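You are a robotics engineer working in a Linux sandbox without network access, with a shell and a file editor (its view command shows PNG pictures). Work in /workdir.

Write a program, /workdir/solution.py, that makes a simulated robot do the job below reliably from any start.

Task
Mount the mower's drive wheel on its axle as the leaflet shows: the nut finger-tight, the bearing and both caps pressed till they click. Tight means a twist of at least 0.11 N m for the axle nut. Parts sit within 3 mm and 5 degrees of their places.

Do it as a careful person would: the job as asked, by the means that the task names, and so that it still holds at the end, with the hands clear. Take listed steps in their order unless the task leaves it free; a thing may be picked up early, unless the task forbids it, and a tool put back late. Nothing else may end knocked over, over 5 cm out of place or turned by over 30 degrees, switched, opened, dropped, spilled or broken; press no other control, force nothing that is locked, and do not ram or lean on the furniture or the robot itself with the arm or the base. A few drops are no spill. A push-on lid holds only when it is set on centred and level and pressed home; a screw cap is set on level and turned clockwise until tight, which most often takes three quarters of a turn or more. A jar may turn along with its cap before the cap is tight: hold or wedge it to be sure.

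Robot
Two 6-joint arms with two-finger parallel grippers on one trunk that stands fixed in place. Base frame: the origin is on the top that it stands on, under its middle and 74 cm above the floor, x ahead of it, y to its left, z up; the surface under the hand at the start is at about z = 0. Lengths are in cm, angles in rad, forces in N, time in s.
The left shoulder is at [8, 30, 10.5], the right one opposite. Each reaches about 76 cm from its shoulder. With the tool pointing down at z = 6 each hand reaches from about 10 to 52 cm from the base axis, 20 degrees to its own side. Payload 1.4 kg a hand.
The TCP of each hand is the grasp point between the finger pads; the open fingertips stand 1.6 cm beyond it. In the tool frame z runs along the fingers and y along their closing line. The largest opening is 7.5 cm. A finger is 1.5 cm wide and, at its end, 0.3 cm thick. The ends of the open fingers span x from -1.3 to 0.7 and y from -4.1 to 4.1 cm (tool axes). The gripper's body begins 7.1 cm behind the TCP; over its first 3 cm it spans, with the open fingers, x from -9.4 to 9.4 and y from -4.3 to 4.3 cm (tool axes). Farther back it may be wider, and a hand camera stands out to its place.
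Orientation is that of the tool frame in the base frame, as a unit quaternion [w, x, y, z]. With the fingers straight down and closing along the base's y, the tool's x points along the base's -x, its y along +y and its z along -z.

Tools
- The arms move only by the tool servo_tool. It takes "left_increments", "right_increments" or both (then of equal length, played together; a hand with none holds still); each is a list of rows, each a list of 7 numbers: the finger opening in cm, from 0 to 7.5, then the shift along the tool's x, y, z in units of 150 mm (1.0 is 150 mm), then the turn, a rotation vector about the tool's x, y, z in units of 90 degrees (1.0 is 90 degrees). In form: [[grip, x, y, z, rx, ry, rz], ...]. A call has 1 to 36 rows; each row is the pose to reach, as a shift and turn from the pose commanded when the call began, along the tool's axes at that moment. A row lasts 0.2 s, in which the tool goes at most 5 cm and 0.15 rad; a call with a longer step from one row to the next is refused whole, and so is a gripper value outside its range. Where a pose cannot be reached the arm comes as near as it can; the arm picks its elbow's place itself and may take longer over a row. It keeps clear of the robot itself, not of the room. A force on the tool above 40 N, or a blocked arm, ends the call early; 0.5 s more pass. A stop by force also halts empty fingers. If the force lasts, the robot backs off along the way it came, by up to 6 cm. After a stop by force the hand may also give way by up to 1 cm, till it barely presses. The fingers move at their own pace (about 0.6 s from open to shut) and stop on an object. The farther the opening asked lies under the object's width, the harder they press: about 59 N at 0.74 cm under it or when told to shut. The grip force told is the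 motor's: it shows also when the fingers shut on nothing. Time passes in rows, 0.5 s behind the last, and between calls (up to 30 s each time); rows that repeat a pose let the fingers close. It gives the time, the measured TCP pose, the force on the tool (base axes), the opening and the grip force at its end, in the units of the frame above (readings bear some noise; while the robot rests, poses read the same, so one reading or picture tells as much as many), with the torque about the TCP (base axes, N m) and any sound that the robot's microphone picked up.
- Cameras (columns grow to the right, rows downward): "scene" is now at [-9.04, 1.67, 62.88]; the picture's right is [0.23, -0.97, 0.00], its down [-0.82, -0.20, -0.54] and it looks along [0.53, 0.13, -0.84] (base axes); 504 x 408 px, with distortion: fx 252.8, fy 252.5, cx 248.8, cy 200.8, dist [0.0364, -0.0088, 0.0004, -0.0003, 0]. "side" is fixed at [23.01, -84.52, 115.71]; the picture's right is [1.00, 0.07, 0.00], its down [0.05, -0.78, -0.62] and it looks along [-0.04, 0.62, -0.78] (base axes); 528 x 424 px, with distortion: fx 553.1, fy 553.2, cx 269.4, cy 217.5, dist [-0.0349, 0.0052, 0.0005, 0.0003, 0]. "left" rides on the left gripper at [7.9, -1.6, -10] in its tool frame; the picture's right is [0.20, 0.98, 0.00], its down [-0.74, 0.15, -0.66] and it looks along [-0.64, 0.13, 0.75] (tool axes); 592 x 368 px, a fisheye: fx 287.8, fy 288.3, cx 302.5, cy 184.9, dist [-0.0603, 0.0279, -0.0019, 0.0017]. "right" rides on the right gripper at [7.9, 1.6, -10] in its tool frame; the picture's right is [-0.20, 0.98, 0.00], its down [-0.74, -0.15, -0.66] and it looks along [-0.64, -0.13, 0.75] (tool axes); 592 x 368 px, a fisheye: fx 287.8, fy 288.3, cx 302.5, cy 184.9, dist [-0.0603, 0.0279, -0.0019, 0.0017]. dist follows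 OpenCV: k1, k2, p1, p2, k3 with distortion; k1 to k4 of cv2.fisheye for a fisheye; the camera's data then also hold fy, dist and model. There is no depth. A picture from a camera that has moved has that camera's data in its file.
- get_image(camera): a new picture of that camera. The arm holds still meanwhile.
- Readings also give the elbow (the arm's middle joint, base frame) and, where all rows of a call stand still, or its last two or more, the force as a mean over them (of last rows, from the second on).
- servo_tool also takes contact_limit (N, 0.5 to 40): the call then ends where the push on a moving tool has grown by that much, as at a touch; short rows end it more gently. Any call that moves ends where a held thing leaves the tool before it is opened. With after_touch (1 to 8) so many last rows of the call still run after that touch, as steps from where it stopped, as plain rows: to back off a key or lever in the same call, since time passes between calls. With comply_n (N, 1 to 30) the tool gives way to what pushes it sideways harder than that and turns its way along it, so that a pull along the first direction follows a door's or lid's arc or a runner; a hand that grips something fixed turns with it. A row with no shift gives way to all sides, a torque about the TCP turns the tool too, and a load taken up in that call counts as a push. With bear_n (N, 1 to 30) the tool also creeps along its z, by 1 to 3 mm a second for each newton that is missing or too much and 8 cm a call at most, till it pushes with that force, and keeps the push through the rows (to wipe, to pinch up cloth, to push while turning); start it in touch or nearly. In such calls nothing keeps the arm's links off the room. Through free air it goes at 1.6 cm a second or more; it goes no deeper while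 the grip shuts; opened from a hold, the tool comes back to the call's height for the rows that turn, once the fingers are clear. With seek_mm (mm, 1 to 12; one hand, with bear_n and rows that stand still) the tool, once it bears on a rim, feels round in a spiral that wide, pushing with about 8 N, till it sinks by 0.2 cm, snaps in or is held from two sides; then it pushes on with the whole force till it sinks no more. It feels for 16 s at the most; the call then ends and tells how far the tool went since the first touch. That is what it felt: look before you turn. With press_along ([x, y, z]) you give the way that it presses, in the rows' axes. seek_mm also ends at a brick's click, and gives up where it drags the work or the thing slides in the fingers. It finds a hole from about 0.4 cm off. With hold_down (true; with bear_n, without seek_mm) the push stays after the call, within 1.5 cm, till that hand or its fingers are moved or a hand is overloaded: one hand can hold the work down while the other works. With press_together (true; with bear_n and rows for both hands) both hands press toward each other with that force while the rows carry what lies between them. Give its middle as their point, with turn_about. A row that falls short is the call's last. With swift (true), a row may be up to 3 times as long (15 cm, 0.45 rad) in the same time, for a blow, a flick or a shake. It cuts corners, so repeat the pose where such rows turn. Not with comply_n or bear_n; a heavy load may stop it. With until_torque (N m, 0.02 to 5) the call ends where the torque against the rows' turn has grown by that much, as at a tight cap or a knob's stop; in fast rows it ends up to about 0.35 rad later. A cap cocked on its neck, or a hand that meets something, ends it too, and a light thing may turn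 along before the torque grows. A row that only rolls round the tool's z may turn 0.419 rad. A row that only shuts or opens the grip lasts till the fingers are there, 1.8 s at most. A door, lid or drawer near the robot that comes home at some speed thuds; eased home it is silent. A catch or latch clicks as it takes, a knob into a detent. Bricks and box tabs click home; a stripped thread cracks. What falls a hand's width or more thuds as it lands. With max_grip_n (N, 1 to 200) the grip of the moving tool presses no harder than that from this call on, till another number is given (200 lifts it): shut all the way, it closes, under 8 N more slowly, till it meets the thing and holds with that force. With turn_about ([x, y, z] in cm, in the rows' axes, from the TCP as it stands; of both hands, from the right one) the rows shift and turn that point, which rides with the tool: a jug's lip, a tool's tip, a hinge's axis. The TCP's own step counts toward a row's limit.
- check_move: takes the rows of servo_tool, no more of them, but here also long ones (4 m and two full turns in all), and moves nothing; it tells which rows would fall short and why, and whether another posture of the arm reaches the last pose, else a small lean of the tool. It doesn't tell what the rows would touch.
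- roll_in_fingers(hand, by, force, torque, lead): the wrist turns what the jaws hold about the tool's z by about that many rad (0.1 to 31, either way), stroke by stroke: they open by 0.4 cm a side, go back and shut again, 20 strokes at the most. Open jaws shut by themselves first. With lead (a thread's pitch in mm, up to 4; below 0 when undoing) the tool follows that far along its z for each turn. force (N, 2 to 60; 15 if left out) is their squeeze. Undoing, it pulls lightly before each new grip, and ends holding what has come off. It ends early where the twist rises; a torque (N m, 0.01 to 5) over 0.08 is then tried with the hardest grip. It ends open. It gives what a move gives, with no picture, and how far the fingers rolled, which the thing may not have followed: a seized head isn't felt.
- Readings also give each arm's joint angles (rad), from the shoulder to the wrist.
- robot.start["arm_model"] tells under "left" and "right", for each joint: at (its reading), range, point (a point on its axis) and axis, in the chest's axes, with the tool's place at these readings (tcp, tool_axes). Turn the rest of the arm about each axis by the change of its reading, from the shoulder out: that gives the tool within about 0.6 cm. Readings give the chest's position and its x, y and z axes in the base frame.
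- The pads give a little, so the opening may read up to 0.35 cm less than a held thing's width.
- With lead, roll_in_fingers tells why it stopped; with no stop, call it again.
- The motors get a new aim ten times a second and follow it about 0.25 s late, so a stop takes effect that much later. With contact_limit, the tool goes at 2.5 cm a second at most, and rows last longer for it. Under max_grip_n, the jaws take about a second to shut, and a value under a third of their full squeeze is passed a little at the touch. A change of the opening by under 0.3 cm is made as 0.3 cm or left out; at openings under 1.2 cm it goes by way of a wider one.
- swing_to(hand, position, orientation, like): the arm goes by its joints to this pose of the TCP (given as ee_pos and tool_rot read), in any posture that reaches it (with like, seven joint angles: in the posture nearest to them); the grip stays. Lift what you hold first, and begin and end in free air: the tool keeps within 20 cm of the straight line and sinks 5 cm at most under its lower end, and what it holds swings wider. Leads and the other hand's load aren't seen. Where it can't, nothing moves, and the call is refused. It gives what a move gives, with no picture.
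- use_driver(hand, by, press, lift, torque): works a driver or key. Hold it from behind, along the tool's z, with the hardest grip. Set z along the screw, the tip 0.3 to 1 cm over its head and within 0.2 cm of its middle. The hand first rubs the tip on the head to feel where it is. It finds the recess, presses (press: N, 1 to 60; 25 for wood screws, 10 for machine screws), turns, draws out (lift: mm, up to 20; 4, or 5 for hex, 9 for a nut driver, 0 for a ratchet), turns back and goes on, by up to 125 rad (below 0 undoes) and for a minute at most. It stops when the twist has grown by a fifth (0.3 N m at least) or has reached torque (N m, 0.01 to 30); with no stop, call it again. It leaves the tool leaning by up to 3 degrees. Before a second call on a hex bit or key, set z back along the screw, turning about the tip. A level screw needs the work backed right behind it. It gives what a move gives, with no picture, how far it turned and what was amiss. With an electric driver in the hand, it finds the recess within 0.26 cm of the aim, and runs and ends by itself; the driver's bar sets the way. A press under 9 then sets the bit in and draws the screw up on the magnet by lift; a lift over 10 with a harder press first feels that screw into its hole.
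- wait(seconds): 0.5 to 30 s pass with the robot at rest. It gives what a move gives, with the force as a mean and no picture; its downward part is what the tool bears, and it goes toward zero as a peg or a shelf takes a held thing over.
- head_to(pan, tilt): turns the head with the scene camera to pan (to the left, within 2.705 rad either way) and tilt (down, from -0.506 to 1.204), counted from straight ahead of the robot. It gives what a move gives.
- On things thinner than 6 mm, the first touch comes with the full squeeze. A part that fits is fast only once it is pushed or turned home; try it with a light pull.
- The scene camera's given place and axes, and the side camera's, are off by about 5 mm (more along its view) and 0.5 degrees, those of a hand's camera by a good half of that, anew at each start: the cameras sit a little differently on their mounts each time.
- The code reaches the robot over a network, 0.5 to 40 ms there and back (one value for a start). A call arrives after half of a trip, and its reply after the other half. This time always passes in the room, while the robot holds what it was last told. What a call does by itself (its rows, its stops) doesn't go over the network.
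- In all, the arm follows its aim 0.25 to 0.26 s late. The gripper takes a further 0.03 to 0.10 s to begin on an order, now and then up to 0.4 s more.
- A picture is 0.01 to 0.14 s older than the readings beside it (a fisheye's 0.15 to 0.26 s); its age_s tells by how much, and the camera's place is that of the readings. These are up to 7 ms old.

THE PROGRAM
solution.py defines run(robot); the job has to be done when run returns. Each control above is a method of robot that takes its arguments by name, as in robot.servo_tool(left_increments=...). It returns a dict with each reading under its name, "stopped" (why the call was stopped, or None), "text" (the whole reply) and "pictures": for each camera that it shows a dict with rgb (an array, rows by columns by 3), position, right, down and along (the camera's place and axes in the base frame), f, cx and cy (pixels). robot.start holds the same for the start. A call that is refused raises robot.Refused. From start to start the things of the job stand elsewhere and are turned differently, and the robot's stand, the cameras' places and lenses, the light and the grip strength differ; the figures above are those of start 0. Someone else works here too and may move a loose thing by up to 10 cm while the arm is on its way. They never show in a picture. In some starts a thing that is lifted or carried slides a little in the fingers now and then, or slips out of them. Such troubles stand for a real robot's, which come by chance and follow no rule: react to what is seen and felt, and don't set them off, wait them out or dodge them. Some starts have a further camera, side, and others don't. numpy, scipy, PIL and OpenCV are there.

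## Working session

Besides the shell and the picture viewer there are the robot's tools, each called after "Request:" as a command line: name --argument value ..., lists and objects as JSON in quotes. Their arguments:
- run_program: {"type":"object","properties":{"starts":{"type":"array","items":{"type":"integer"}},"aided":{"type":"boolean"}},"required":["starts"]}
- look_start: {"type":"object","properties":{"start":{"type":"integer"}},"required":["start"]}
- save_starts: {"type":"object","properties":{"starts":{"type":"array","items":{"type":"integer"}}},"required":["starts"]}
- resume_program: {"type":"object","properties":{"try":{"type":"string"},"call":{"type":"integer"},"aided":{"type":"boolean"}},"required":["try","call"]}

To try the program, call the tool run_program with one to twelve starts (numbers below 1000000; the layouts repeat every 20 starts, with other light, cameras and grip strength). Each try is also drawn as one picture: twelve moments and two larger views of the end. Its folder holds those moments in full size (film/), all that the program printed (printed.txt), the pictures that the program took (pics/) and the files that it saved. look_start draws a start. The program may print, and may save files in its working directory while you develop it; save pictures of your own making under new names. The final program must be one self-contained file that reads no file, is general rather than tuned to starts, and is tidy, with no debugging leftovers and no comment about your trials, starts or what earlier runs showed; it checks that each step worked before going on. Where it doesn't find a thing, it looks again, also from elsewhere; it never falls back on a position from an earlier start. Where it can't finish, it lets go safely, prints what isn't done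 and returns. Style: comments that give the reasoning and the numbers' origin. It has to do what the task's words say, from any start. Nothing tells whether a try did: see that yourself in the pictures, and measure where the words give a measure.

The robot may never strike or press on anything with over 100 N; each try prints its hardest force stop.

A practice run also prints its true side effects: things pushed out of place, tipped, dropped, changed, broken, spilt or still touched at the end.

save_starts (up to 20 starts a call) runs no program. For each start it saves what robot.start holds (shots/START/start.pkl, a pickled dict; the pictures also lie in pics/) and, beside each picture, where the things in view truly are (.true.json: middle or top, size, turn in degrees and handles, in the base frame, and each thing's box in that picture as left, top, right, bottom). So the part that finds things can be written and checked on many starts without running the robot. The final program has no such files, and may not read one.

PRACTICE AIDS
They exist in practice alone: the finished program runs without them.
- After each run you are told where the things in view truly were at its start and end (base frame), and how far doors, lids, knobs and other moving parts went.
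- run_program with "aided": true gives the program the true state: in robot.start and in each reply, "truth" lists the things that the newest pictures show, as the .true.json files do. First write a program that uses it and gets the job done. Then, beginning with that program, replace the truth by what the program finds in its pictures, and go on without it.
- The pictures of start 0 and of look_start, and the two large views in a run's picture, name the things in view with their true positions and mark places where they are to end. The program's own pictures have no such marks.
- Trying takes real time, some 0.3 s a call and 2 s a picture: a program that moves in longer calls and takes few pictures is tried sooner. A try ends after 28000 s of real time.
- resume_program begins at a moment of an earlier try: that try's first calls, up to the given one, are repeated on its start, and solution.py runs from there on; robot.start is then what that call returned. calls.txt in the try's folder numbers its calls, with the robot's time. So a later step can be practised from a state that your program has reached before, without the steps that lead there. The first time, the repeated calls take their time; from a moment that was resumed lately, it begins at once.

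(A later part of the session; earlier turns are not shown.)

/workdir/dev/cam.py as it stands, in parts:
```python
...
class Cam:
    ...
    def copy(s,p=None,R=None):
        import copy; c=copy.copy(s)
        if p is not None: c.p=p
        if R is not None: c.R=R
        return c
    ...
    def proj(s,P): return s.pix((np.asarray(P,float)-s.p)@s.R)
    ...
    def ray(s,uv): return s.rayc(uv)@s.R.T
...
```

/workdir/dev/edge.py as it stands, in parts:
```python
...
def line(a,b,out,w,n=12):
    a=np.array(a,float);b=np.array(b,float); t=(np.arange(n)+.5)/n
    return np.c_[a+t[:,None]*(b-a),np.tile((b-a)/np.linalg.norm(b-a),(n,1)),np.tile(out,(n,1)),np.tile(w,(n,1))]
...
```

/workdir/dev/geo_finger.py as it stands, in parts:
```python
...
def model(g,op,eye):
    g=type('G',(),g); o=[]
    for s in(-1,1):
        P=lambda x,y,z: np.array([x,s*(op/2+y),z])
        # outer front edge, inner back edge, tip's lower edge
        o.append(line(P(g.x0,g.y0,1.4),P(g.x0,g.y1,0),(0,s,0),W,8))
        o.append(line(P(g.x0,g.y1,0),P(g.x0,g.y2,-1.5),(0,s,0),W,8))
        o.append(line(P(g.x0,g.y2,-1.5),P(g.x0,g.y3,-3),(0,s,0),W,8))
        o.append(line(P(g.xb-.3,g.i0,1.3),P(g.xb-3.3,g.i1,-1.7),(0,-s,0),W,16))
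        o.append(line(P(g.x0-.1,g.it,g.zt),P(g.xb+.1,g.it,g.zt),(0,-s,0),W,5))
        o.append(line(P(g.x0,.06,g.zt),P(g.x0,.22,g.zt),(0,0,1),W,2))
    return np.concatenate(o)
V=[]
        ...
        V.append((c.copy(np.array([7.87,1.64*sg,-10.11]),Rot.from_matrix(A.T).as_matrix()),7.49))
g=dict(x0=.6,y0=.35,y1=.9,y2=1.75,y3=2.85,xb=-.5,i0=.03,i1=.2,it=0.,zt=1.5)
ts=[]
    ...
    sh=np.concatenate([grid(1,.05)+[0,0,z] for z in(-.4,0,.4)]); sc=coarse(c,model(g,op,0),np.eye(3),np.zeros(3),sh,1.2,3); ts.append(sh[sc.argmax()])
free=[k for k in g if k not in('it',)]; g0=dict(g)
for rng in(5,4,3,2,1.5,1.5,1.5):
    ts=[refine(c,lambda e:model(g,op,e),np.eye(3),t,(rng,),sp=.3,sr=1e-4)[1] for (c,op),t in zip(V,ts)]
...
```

View /tmp/b.png

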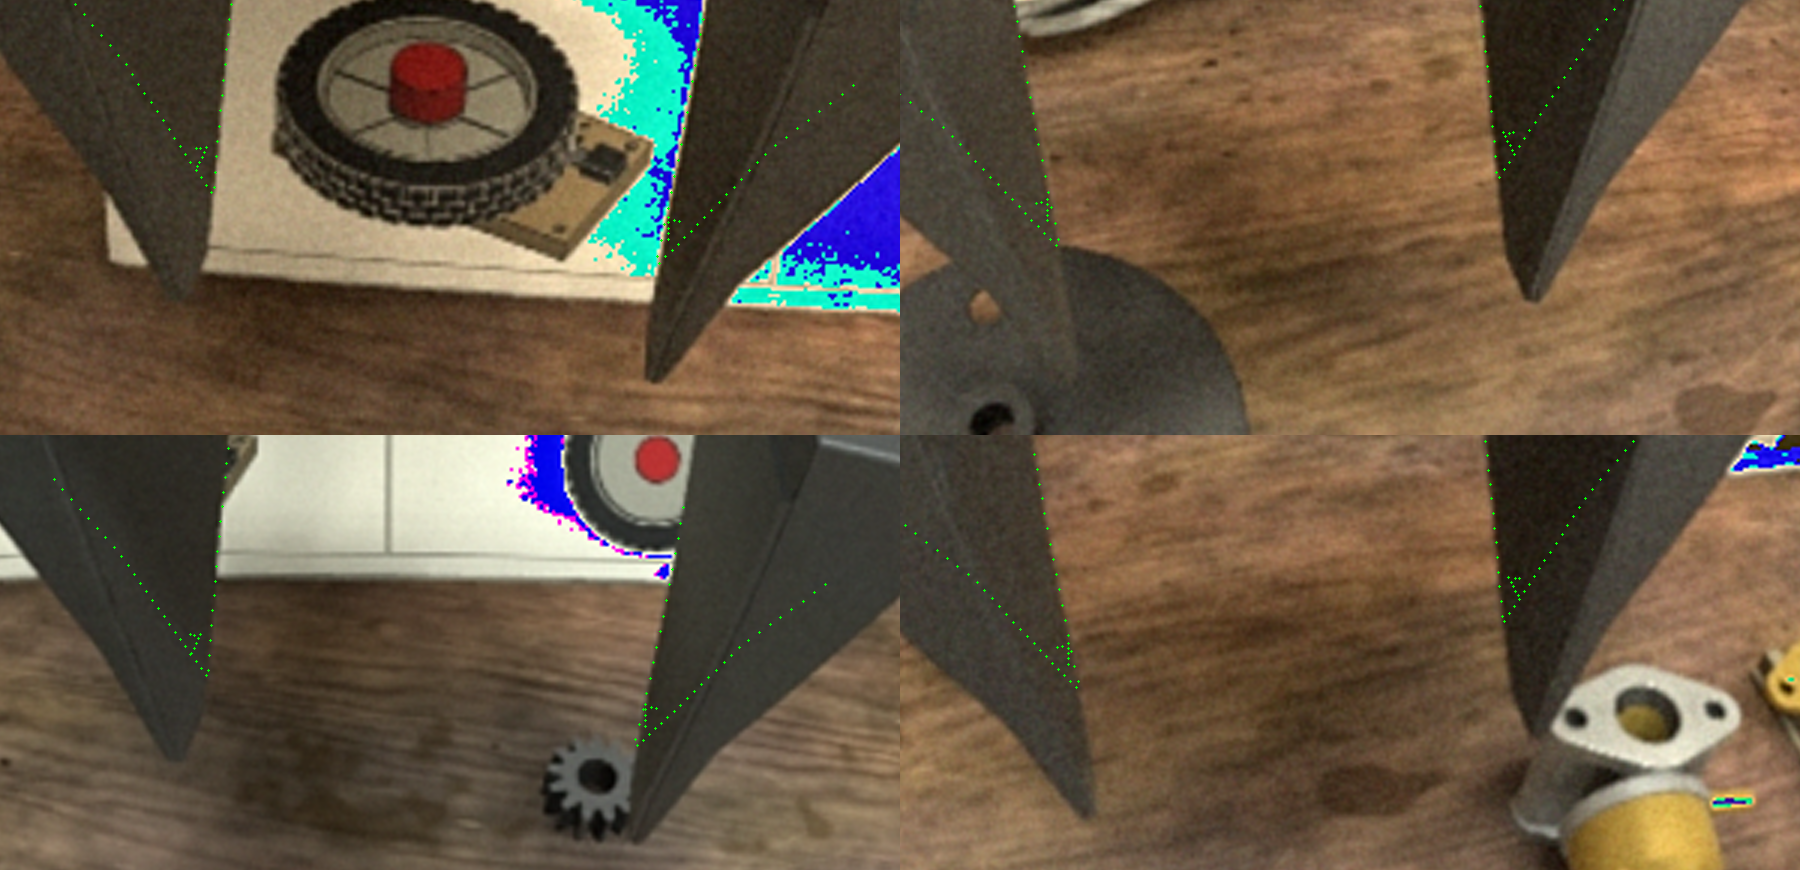

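```bash
cd /workdir; cat > /tmp/t.py <<'EOF'
import sys; sys.path.insert(0,'/workdir/dev')
from edge import *
import pickle
np.set_printoptions(suppress=True,precision=2,linewidth=200)
d=pickle.load(open(f'/workdir/shots/0/start.pkl','rb')); c=Cam(d['pictures']['left']); sg=-1
A=np.array([[-.203*sg,.979,0],[-.7387,-.153*sg,-.6565],[-.6428,-.133*sg,.7544]]); c=c.copy(np.array([7.87,1.64*sg,-10.11]),Rot.from_matrix(A.T).as_matrix())
px=lambda u,v: np.array([440-(u+.5)/3-.5,260-(v+.5)/3-.5])
tips=[px(178,302),px(653,382)]
r=least_squares(lambda t: np.r_[c.proj(np.array([[.6,3.9,1.55],[.6,-3.9,1.55]])+t).ravel()-np.ravel(tips),t*.5],np.zeros(3)); print(r.x,r.fun); t=r.x
def on(uv,ax,v):
    d=c.ray(px(*uv)); p=c.p-t; return p+d*(v-p[ax])/d[ax]
for uv in((117,200),(0,45),(735,282),(900,145)): print(on(uv,0,.6))
for uv,s in(((208,255),1),((648,345),-1)): print(on(uv,2,1.55))
for uv,s in(((232,0),1),((703,0),-1)): print(on(uv,1,s*3.75),on(uv,1,s*4.0))
EOF
python3 /tmp/t.py
```

```text
[ 0.07 -0.11 -0.33] [-0.07  0.33  0.05 -0.31  0.04 -0.05 -0.17]
[ 0.6   4.39 -0.82]
[ 0.6   5.51 -3.63]
[ 0.6  -4.41 -1.18]
[ 0.6  -5.67 -3.99]
[-0.44  3.74  1.55]
[-0.1  -3.79  1.55]
[-3.13  3.75 -1.88] [-3.65  4.   -1.51]
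[-3.46 -3.75 -2.8 ] [-4.72 -4.   -2.02]
```

```bash
cd /workdir; python3 - <<'EOF'
s=open('dev/geo_finger.py').read()
a=s.index("        o.append(line(P(g.x0,g.y0"); b=s.index("    return np.conc")
s=s[:a]+"""        o.append(line(P(.6,g.y0,1.3),P(.6,g.y1,-.6),(0,s,0),W,10))
        o.append(line(P(.6,g.y2,-1.3),P(.6,g.y3,-3.6),(0,s,0),W,12))
        o.append(line(P(g.xb,g.i0,1.3),P(g.xc,g.i1,-1.5),(0,-s,0),W,14))
        o.append(line(P(.5,g.it,1.55),P(-.3,g.it,1.55),(0,-s,0),W,5))
        o.append(line(P(.6,.06,g.zt),P(.6,.2,g.zt),(0,0,1),W,3))
"""+s[b:]
s=s.replace("g=dict(x0=.6,y0=.35,y1=.9,y2=1.75,y3=2.85,xb=-.5,i0=.03,i1=.2,it=0.,zt=1.5)","g=dict(y0=.3,y1=.6,y2=.78,y3=1.75,xb=-.65,xc=-3.4,i0=.03,i1=.2,it=0.,zt=1.55)").replace("not in('it',)","not in('xb','xc','it')").replace("gain=2)","gain=2.)").replace("(5,4,3,2,1.5,1.5,1.5)","(3,3,2,2,1.5,1.5,1.5)")
open('dev/geo_finger.py','w').write(s)
EOF
python3 dev/geo_finger.py
```

```text
0.17589786256925405 {'y0': 0.295, 'y1': 0.634, 'y2': 0.788, 'y3': 1.742, 'xb': -0.65, 'xc': -3.4, 'i0': -0.042, 'i1': 0.113, 'it': 0.0, 'zt': 1.512}
[[ 0.13 -0.04  0.26 -0.24 -0.16  0.13 -0.34  0.14 -0.13 -0.04  0.04  0.26 -0.27  0.48 -0.17 -0.08 -0.07 -0.27 -0.02 -0.42 -0.04 -0.17 -0.05 -0.24  0.   -0.34 -0.06 -0.01 -0.08  0.48  0.19 -0.46
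  -0.15  0.2  -0.22 -0.38  0.09 -0.01  0.39  0.06]
 [-0.09  0.16  0.06 -0.07 -0.07 -0.06 -0.29 -0.05  0.2   0.06 -0.32  0.23 -0.03  0.07  0.13 -0.12  0.09  0.27 -0.07 -0.27 -0.05 -0.08  0.03  0.25  0.11 -0.23  0.02  0.07 -0.15  0.11 -0.3  -0.03
  -0.03 -0.31 -0.23 -0.19 -0.06 -0.14  0.2  -0.05]
 [-0.38 -0.13  0.25  0.26 -0.04 -0.1   0.12 -0.5   0.55 -0.57  0.14 -0.08 -0.64 -0.16  0.21 -0.08 -0.25 -0.08  0.1   0.33 -0.28  0.25 -0.39  0.67 -0.15  0.08  0.29 -0.4  -0.15 -0.48 -0.45  0.45
   0.04 -0.26  0.26  0.33  0.08  0.06 -0.14  0.3 ]] [-0.04 -0.03 -0.02] [0.23 0.16 0.31]
```

View /tmp/b.png

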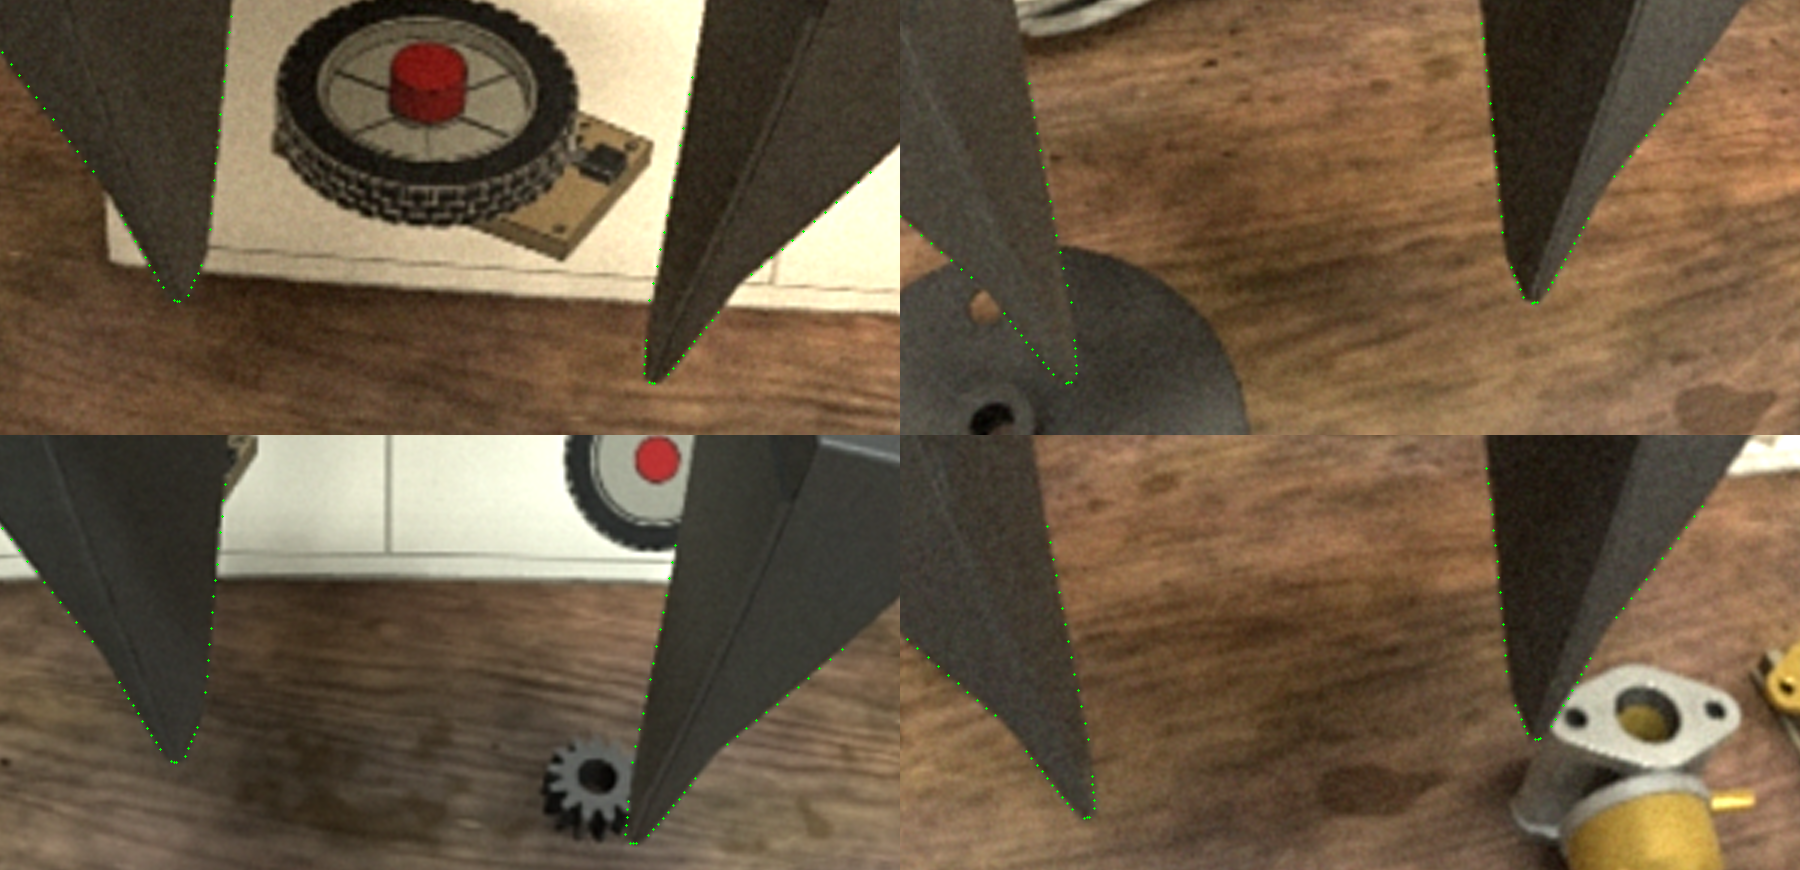

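```bash
cd /workdir; ls; ls dev runs; cat dev/kin.py dev/cam.py dev/ex.py
```

```text
dev
pics
runs
shots
solution.py
start0
dev:
__pycache__
cam.py
edge.py
ex.py
geo_board.py
geo_board2.py
geo_finger.py
geo_parts.py
kin.py
mont.py

runs:
002_start3
003_start3
004_start3
005_start3
006_start3
import numpy as np, cv2
from scipy.spatial.transform import Rotation as Rot
def rv(v): return cv2.Rodrigues(np.asarray(v,float))[0]
def logR(R): return Rot.from_matrix(R).as_rotvec()
def q2R(q): return Rot.from_quat([q[1],q[2],q[3],q[0]]).as_matrix()
def R2q(R):
    x,y,z,w=Rot.from_matrix(R).as_quat(); return [float(w),float(x),float(y),float(z)]
DOWN=np.diag([-1.,1,-1])
def down(yaw=0,lean=(0,0,0)): return rv(lean)@rv([0,0,yaw])@DOWN
class Chain:
    def __init__(s,start,hand):
        m=start['arm_model'][hand]; k=[0,1,3,4,5,6]
        c=np.array(start['chest position'])
        s.q0=np.array(m['at'])[k]; s.rng=np.array(m['range'])[k]
        s.pt=np.array(m['point'])[k]+c; s.ax=np.array(m['axis'])[k]; s.ax/=np.linalg.norm(s.ax,axis=1)[:,None]
        s.p0=np.array(m['tcp'])+c; s.R0=Rot.from_matrix(np.array(m['tool_axes']).T).as_matrix()
    def fk(s,q,full=False):
        R=np.eye(3); t=np.zeros(3); P=[];A=[]
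        for i in range(6):
            P.append(R@s.pt[i]+t); A.append(R@s.ax[i])
            Ri=rv(s.ax[i]*(q[i]-s.q0[i])); t=R@(s.pt[i]-Ri@s.pt[i])+t; R=R@Ri
        p=R@s.p0+t
        if full: return p,R@s.R0,np.array(P),np.array(A)
        return p,R@s.R0
    def ik(s,p,R,q=None,it=60):
        if q is None:
            q=s.q0.copy(); q[0]=np.arctan2(p[1]-s.pt[0][1],p[0]-s.pt[0][0])*s.ax[0][2]
        q=np.array(q,float)
        for _ in range(it):
            pp,RR,P,A=s.fk(q,True)
            e=np.r_[(p-pp),20*logR(R@RR.T)]
            if np.abs(e).max()<1e-3: break
            J=np.r_[np.cross(A,pp-P).T,20*A.T]
            d=np.linalg.solve(J.T@J+1.0*np.eye(6),J.T@e)
            q=np.clip(q+d*min(1,0.4/np.abs(d).max()),s.rng[:,0],s.rng[:,1])
        pp,RR=s.fk(q)
        return q,np.linalg.norm(p-pp),np.linalg.norm(logR(R@RR.T))
import numpy as np, cv2
from kin import *
class Cam:
    def __init__(s,pic):
        s.rgb=pic['rgb']; s.p=np.array(pic['position'],float)
        s.R=Rot.from_matrix(np.array([pic['right'],pic['down'],pic['along']]).T).as_matrix()
        s.f=np.array([pic['f'],pic.get('fy',pic['f'])]); s.c=np.array([pic['cx'],pic['cy']]); s.k=np.array(pic['dist']); s.fish=pic['model']=='fisheye'
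    def copy(s,p=None,R=None):
        import copy; c=copy.copy(s)
        if p is not None: c.p=p
        if R is not None: c.R=R
        return c
    def pix(s,X):
        X=np.asarray(X,float); k=s.k
        if s.fish:
            r=np.hypot(X[...,0],X[...,1])+1e-9; t=np.arctan2(r,X[...,2]); t2=t*t
            d=t*(1+t2*(k[0]+t2*(k[1]+t2*(k[2]+t2*k[3]))))/r
            return X[...,:2]*d[...,None]*s.f+s.c
        z=np.maximum(X[...,2],1e-3); x=X[...,0]/z; y=X[...,1]/z; r2=np.minimum(x*x+y*y,4); d=1+r2*(k[0]+r2*(k[1]+r2*k[4]))
        return np.stack([x*d+2*k[2]*x*y+k[3]*(r2+2*x*x),y*d+k[2]*(r2+2*y*y)+2*k[3]*x*y],-1)*s.f+s.c
    def proj(s,P): return s.pix((np.asarray(P,float)-s.p)@s.R)
    def rayc(s,uv):
        m=(np.asarray(uv,float)-s.c)/s.f; k=s.k
        if s.fish:
            d=np.linalg.norm(m,axis=-1)+1e-12; t=d.copy()
            for _ in range(12):
                t2=t*t; t=d/(1+t2*(k[0]+t2*(k[1]+t2*(k[2]+t2*k[3]))))
            return np.concatenate([m*(np.sin(t)/d)[...,None],np.cos(t)[...,None]],-1)
        x=m.copy()
        for _ in range(12):
            X=np.concatenate([x,np.ones(x.shape[:-1]+(1,))],-1); x=x+(m-(s.pix(X)-s.c)/s.f)
        X=np.concatenate([x,np.ones(x.shape[:-1]+(1,))],-1); return X/np.linalg.norm(X,axis=-1,keepdims=True)
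    def ray(s,uv): return s.rayc(uv)@s.R.T
    def hit(s,uv,z=0):
        d=s.ray(uv); return s.p+d*((z-s.p[2])/d[...,2])[...,None]
    def ortho(s,x0,x1,y0,y1,res,z=0,img=None):
        # rows: x descending, cols: y descending
        xs=np.arange(x1,x0,-res); ys=np.arange(y1,y0,-res)
        P=np.stack(np.broadcast_arrays(xs[:,None],ys[None,:],z),-1)
        uv=s.proj(P).astype(np.float32)
        return cv2.remap(s.rgb if img is None else img,uv[...,0],uv[...,1],cv2.INTER_CUBIC),uv,P
import sys, pickle, numpy as np, cv2
sys.path.insert(0,'/workdir/dev')
from kin import *
class Bot:
    def __init__(s,robot):
        s.r=robot; s.last=robot.start; s.shots=[]
        st=pickle.load(open('/workdir/shots/0/start.pkl','rb')) if 'arm_model' not in robot.start else robot.start
        s.ch={h:Chain(st,h) for h in ('left','right')}
        s.cmd={h:s.pose(h) for h in ('left','right')}
        s.grip={h:7.5 for h in ('left','right')}
        s.f=open('log.txt','w')
    def log(s,*a): print(*a,file=s.f,flush=True)
    def pose(s,h): return np.array(s.last[h+'_ee_pos']),q2R(s.last[h+'_tool_rot'])
    def note(s,h,what):
        r=s.last; p,R=s.pose(h)
        s.log(f"{r['time_s']:6.1f} {h} {what} p={p} err={np.round(p-s.cmd[h][0],2)} aerr={np.round(np.degrees(logR(R@s.cmd[h][1].T)),1)} F={r.get(h+'_mean force',r[h+'_force'])} T={r[h+'_torque']} op={r[h+'_opening']} gf={r[h+'_gripper_force']} stop={r['stopped']}", [ (k,v) for k,v in r.items() if not k.startswith(('left_','right_','chest','head','time','text','truth','pict','stopped','left joints','right joints','arm_m'))])
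    def swing(s,h,p,R):
        s.last=s.r.swing_to(hand=h,position=[float(x) for x in p],orientation=R2q(R)); s.cmd[h]=(np.array(p,float),R); s.note(h,'swing')
    def move(s,h,p=None,R=None,grip=None,step=3,astep=.12,hold=0,**kw):
        p0,R0=s.cmd[h]; p=p0 if p is None else np.array(p,float); R=R0 if R is None else R
        if grip is not None: s.grip[h]=grip
        d=R0.T@(p-p0); w=logR(R0.T@R)
        n=max(1,int(np.ceil(max(np.linalg.norm(d)/step,np.linalg.norm(w)/astep))))
        n=min(n,36-hold)
        rows=[[s.grip[h],*(d*k/n/15),*(w*k/n/(np.pi/2))] for k in list(range(1,n+1))+[n]*hold]
        rows=[[float(x) for x in r] for r in rows]
        s.last=s.r.servo_tool(**{h+'_increments':rows},**kw); s.cmd[h]=(p,R); s.note(h,f'move {kw}')
        if s.last['stopped'] or 'bear_n' in kw: s.cmd[h]=s.pose(h)
        return s.last
    def shot(s,cam,tag=''):
        r=s.r.get_image(camera=cam); pic=r['pictures'][cam]
        s.shots.append(dict(cam=cam,tag=tag,pic=pic,last={k:v for k,v in s.last.items() if k not in('pictures','text')},truth=r.get('truth')))
        cv2.imwrite(f'shot_{len(s.shots)-1:02d}_{tag}.png',pic['rgb'][...,::-1])
        pickle.dump(s.shots,open('shots.pkl','wb'))
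        return pic
    def truth(s,name):
        return [t for t in s.last['truth'] if t['name']==name][0]
```

```bash
cd /workdir; cat dev/edge.py; cat dev/geo_finger.py
```

```text
import numpy as np, cv2
from cam import *
from scipy.optimize import least_squares
LUM=np.array([1,1,1.])/3; RED=np.array([1,-.7,-.3]); ANY=np.zeros(3)
Z=np.array([0,0,1.])
def circ(x,y,z,r,w,n=24,a0=0,a1=2*np.pi):
    a=a0+(np.arange(n)+.5)*(a1-a0)/n; N=np.stack([np.cos(a),np.sin(a),0*a],1)
    return np.c_[np.array([x,y,z])+r*N,np.cross(Z,N),N,np.tile(w,(n,1))]
def line(a,b,out,w,n=12):
    a=np.array(a,float);b=np.array(b,float); t=(np.arange(n)+.5)/n
    return np.c_[a+t[:,None]*(b-a),np.tile((b-a)/np.linalg.norm(b-a),(n,1)),np.tile(out,(n,1)),np.tile(w,(n,1))]
def sides(x,y,z0,z1,r,eye,w,n=8):
    d=np.array([eye[0]-x,eye[1]-y]); a=np.arctan2(d[1],d[0]); h=np.arccos(min(r/np.linalg.norm(d),.99)); o=[]
    for s in(-1,1):
        N=np.array([np.cos(a+s*h),np.sin(a+s*h),0]); o.append(line(np.array([x,y,z0])+r*N,np.array([x,y,z1])+r*N,N,w,n))
    return np.concatenate(o)
def measure(cam,M,rng,R=np.eye(3),t=np.zeros(3),mask=None,thr=3):
    P=M[:,:3]@R.T+t; uv=cam.proj(P); T=cam.proj(P+.01*M[:,3:6]@R.T)-uv; T/=np.linalg.norm(T,axis=1)[:,None]+1e-12
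    N=np.c_[T[:,1],-T[:,0]]; O=cam.proj(P+.01*M[:,6:9]@R.T)-uv; N*=np.sign((N*O).sum(1))[:,None]
    s=np.arange(-rng-1,rng+1.01,.5); img=cam.rgb.astype(np.float32); prof=0
    for k in(-1,0,1):
        g=(uv[:,None]+k*.8*T[:,None]+s[None,:,None]*N[:,None]).astype(np.float32)
        prof=prof+cv2.remap(img,g[...,0],g[...,1],cv2.INTER_CUBIC)/3
    G=(prof[:,:-2]-prof[:,2:]); w=M[:,9:12]
    G=np.where((np.abs(w).sum(1)>0)[:,None],(G*w[:,None]).sum(2),np.linalg.norm(G,axis=2)/1.7)
    s=s[1:-1]; Gp=G[:,1:-1]; pk=(Gp>=G[:,:-2])&(Gp>=G[:,2:])
    sc=np.where(pk,Gp*np.exp(-.5*(s[1:-1]/rng)**2),-1); i=sc.argmax(1)+1; j=np.arange(len(M))
    a,b,c=G[j,i-1],G[j,i],G[j,i+1]; off=s[i]+.25*(a-c)/np.minimum(a-2*b+c,-1e-6)
    H,W=img.shape[:2]
    ok=(sc.max(1)>0)&(b>thr)&(uv[:,0]>3)&(uv[:,0]<W-4)&(uv[:,1]>3)&(uv[:,1]<H-4)
    if mask is not None: ok&=~mask[np.clip(uv[:,1],0,H-1).astype(int),np.clip(uv[:,0],0,W-1).astype(int)]
    return uv+off[:,None]*N,N,ok,b
def draw(cam,P,E=None,ok=None,sc=3,crop=None,gain=1.3):
    im=cv2.resize(np.clip(cam.rgb[...,::-1]*gain,0,255).astype(np.uint8),None,fx=sc,fy=sc,interpolation=cv2.INTER_CUBIC)
    uv=cam.proj(P)
    for k,u in enumerate(uv):
        if np.abs(u).max()<2000: cv2.circle(im,tuple(np.round((u+.5)*sc-.5).astype(int)),1,(0,255,0) if ok is None or ok[k] else (255,0,255),-1)
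    if crop=='auto':
        a=np.clip(uv.min(0)-15,0,None).astype(int); b=(uv.max(0)+15).astype(int); crop=[*a,*b]
    if crop: im=im[crop[1]*sc:crop[3]*sc,crop[0]*sc:crop[2]*sc]
    return im[::-1,::-1].copy()

def coarse(cam,M,R,t,shifts,blur=1.5,cap=6):
    img=cv2.GaussianBlur(cam.rgb.astype(np.float32),(0,0),blur)
    gx=cv2.Sobel(img,cv2.CV_32F,1,0)/8; gy=cv2.Sobel(img,cv2.CV_32F,0,1)/8
    P=M[:,:3]@R.T+t; uv=cam.proj(P); T=cam.proj(P+.01*M[:,3:6]@R.T)-uv; T/=np.linalg.norm(T,axis=1)[:,None]+1e-12
    N=np.c_[T[:,1],-T[:,0]]; O=cam.proj(P+.01*M[:,6:9]@R.T)-uv; N*=np.sign((N*O).sum(1))[:,None]
    U=cam.proj(P[None]+shifts[:,None]).astype(np.float32)
    G=-(cv2.remap(gx,U[...,0],U[...,1],cv2.INTER_LINEAR)*N[None,:,:1]+cv2.remap(gy,U[...,0],U[...,1],cv2.INTER_LINEAR)*N[None,:,1:])
    w=M[:,9:12]; G=np.where(np.abs(w).sum(1)>0,(G*w).sum(2),np.linalg.norm(G,axis=2)/3)
    return np.tanh(G/cap).mean(1)
def grid(r,s):
    a=np.arange(-r,r+1e-6,s); return np.stack(np.meshgrid(a,a,[0]),-1).reshape(-1,3)
def refine(cam,model,R,t,rngs=(6,4,3,2,1.5),sp=1.0,sr=.05,mask=None):
    x=np.zeros(6)
    for rng in rngs:
        Rx=rv(x[3:])@R; M=model(Rx.T@(cam.p-t-x[:3])); E,N,ok,_=measure(cam,M,rng,Rx,t+x[:3],mask)
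        P=M[ok,:3]@R.T
        for _ in range(4):
            def f(x): return ((cam.proj(P@rv(x[3:]).T+t+x[:3])-E[ok])*N[ok]).sum(1)
            r=f(x); J=np.stack([(f(x+1e-4*e)-r)/1e-4 for e in np.eye(6)],1)
            w=1/(1+(r/(rng/4))**2)**2/.5**2; L=np.diag(1/np.r_[np.ones(3)*sp,np.ones(3)*sr]**2)
            x=x-np.linalg.solve(J.T@(w[:,None]*J)+L,J.T@(w*r)+L@x)
    return rv(x[3:])@R,t+x[:3],(np.abs(r)<.7).sum(),len(M)
import sys; sys.path.insert(0,'/workdir/dev')
from edge import *
import pickle
from mont import mont
np.set_printoptions(suppress=True,precision=2,linewidth=200)
W=np.array([-1.,-.1,.4])
def model(g,op,eye):
    g=type('G',(),g); o=[]
    for s in(-1,1):
        P=lambda x,y,z: np.array([x,s*(op/2+y),z])
        # outer front edge, inner back edge, tip's lower edge
        o.append(line(P(.6,g.y0,1.3),P(.6,g.y1,-.6),(0,s,0),W,10))
        o.append(line(P(.6,g.y2,-1.3),P(.6,g.y3,-3.6),(0,s,0),W,12))
        o.append(line(P(g.xb,g.i0,1.3),P(g.xc,g.i1,-1.5),(0,-s,0),W,14))
        o.append(line(P(.5,g.it,1.55),P(-.3,g.it,1.55),(0,-s,0),W,5))
        o.append(line(P(.6,.06,g.zt),P(.6,.2,g.zt),(0,0,1),W,3))
    return np.concatenate(o)
V=[]
for s in range(20):
    d=pickle.load(open(f'/workdir/shots/{s}/start.pkl','rb'))
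    for h,sg in(('left',-1),('right',1)):
        c=Cam(d['pictures'][h]); A=np.array([[-.203*sg,.979,0],[-.7387,-.153*sg,-.6565],[-.6428,-.133*sg,.7544]])
        V.append((c.copy(np.array([7.87,1.64*sg,-10.11]),Rot.from_matrix(A.T).as_matrix()),7.49))
g=dict(y0=.3,y1=.6,y2=.78,y3=1.75,xb=-.65,xc=-3.4,i0=.03,i1=.2,it=0.,zt=1.55)
ts=[]
for c,op in V:
    sh=np.concatenate([grid(1,.05)+[0,0,z] for z in(-.4,0,.4)]); sc=coarse(c,model(g,op,0),np.eye(3),np.zeros(3),sh,1.2,3); ts.append(sh[sc.argmax()])
free=[k for k in g if k not in('xb','xc','it')]; g0=dict(g)
for rng in(3,3,2,2,1.5,1.5,1.5):
    ts=[refine(c,lambda e:model(g,op,e),np.eye(3),t,(rng,),sp=.3,sr=1e-4)[1] for (c,op),t in zip(V,ts)]
    A=np.eye(len(free))*4.; bb=4*np.array([g[k]-g0[k] for k in free]); rs=[]
    for (c,op),t in zip(V,ts):
        M=model(g,op,0); E,N,ok,_=measure(c,M,rng,np.eye(3),t,thr=2)
        def f(P): return ((c.proj(P)-E)*N).sum(1)[ok]
        r=f(M[:,:3]+t); w=1/(1+(r/(rng/3))**2)**2; rs.append(r)
        Jp=np.stack([(f(M[:,:3]+t+1e-4*e)-r)/1e-4 for e in np.eye(3)],1)
        Jg=np.stack([(f(model({**g,k:g[k]+1e-4},op,0)[:,:3]+t)-r)/1e-4 for k in free],1)
        Lz=np.eye(3)*2.; Hp=np.linalg.inv(Jp.T@(w[:,None]*Jp)+Lz); B=Jg.T@(w[:,None]*Jp)
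        A+=Jg.T@(w[:,None]*Jg)-B@Hp@B.T; bb+=Jg.T@(w*r)-B@Hp@(Jp.T@(w*r)+Lz@t)
    d=-np.linalg.solve(A,bb); g.update({k:g[k]+v for k,v in zip(free,d)})
print(np.median(np.abs(np.concatenate(rs))),{k:round(float(v),3) for k,v in g.items()}); ts=np.array(ts); print(ts.T,ts.mean(0),ts.std(0))
mont([draw(c,model(g,op,0)[:,:3]+t,sc=3,crop=[140,115,440,260],gain=2.) for (c,op),t in list(zip(V,ts))[:4]],'/tmp/b.png',2)
```

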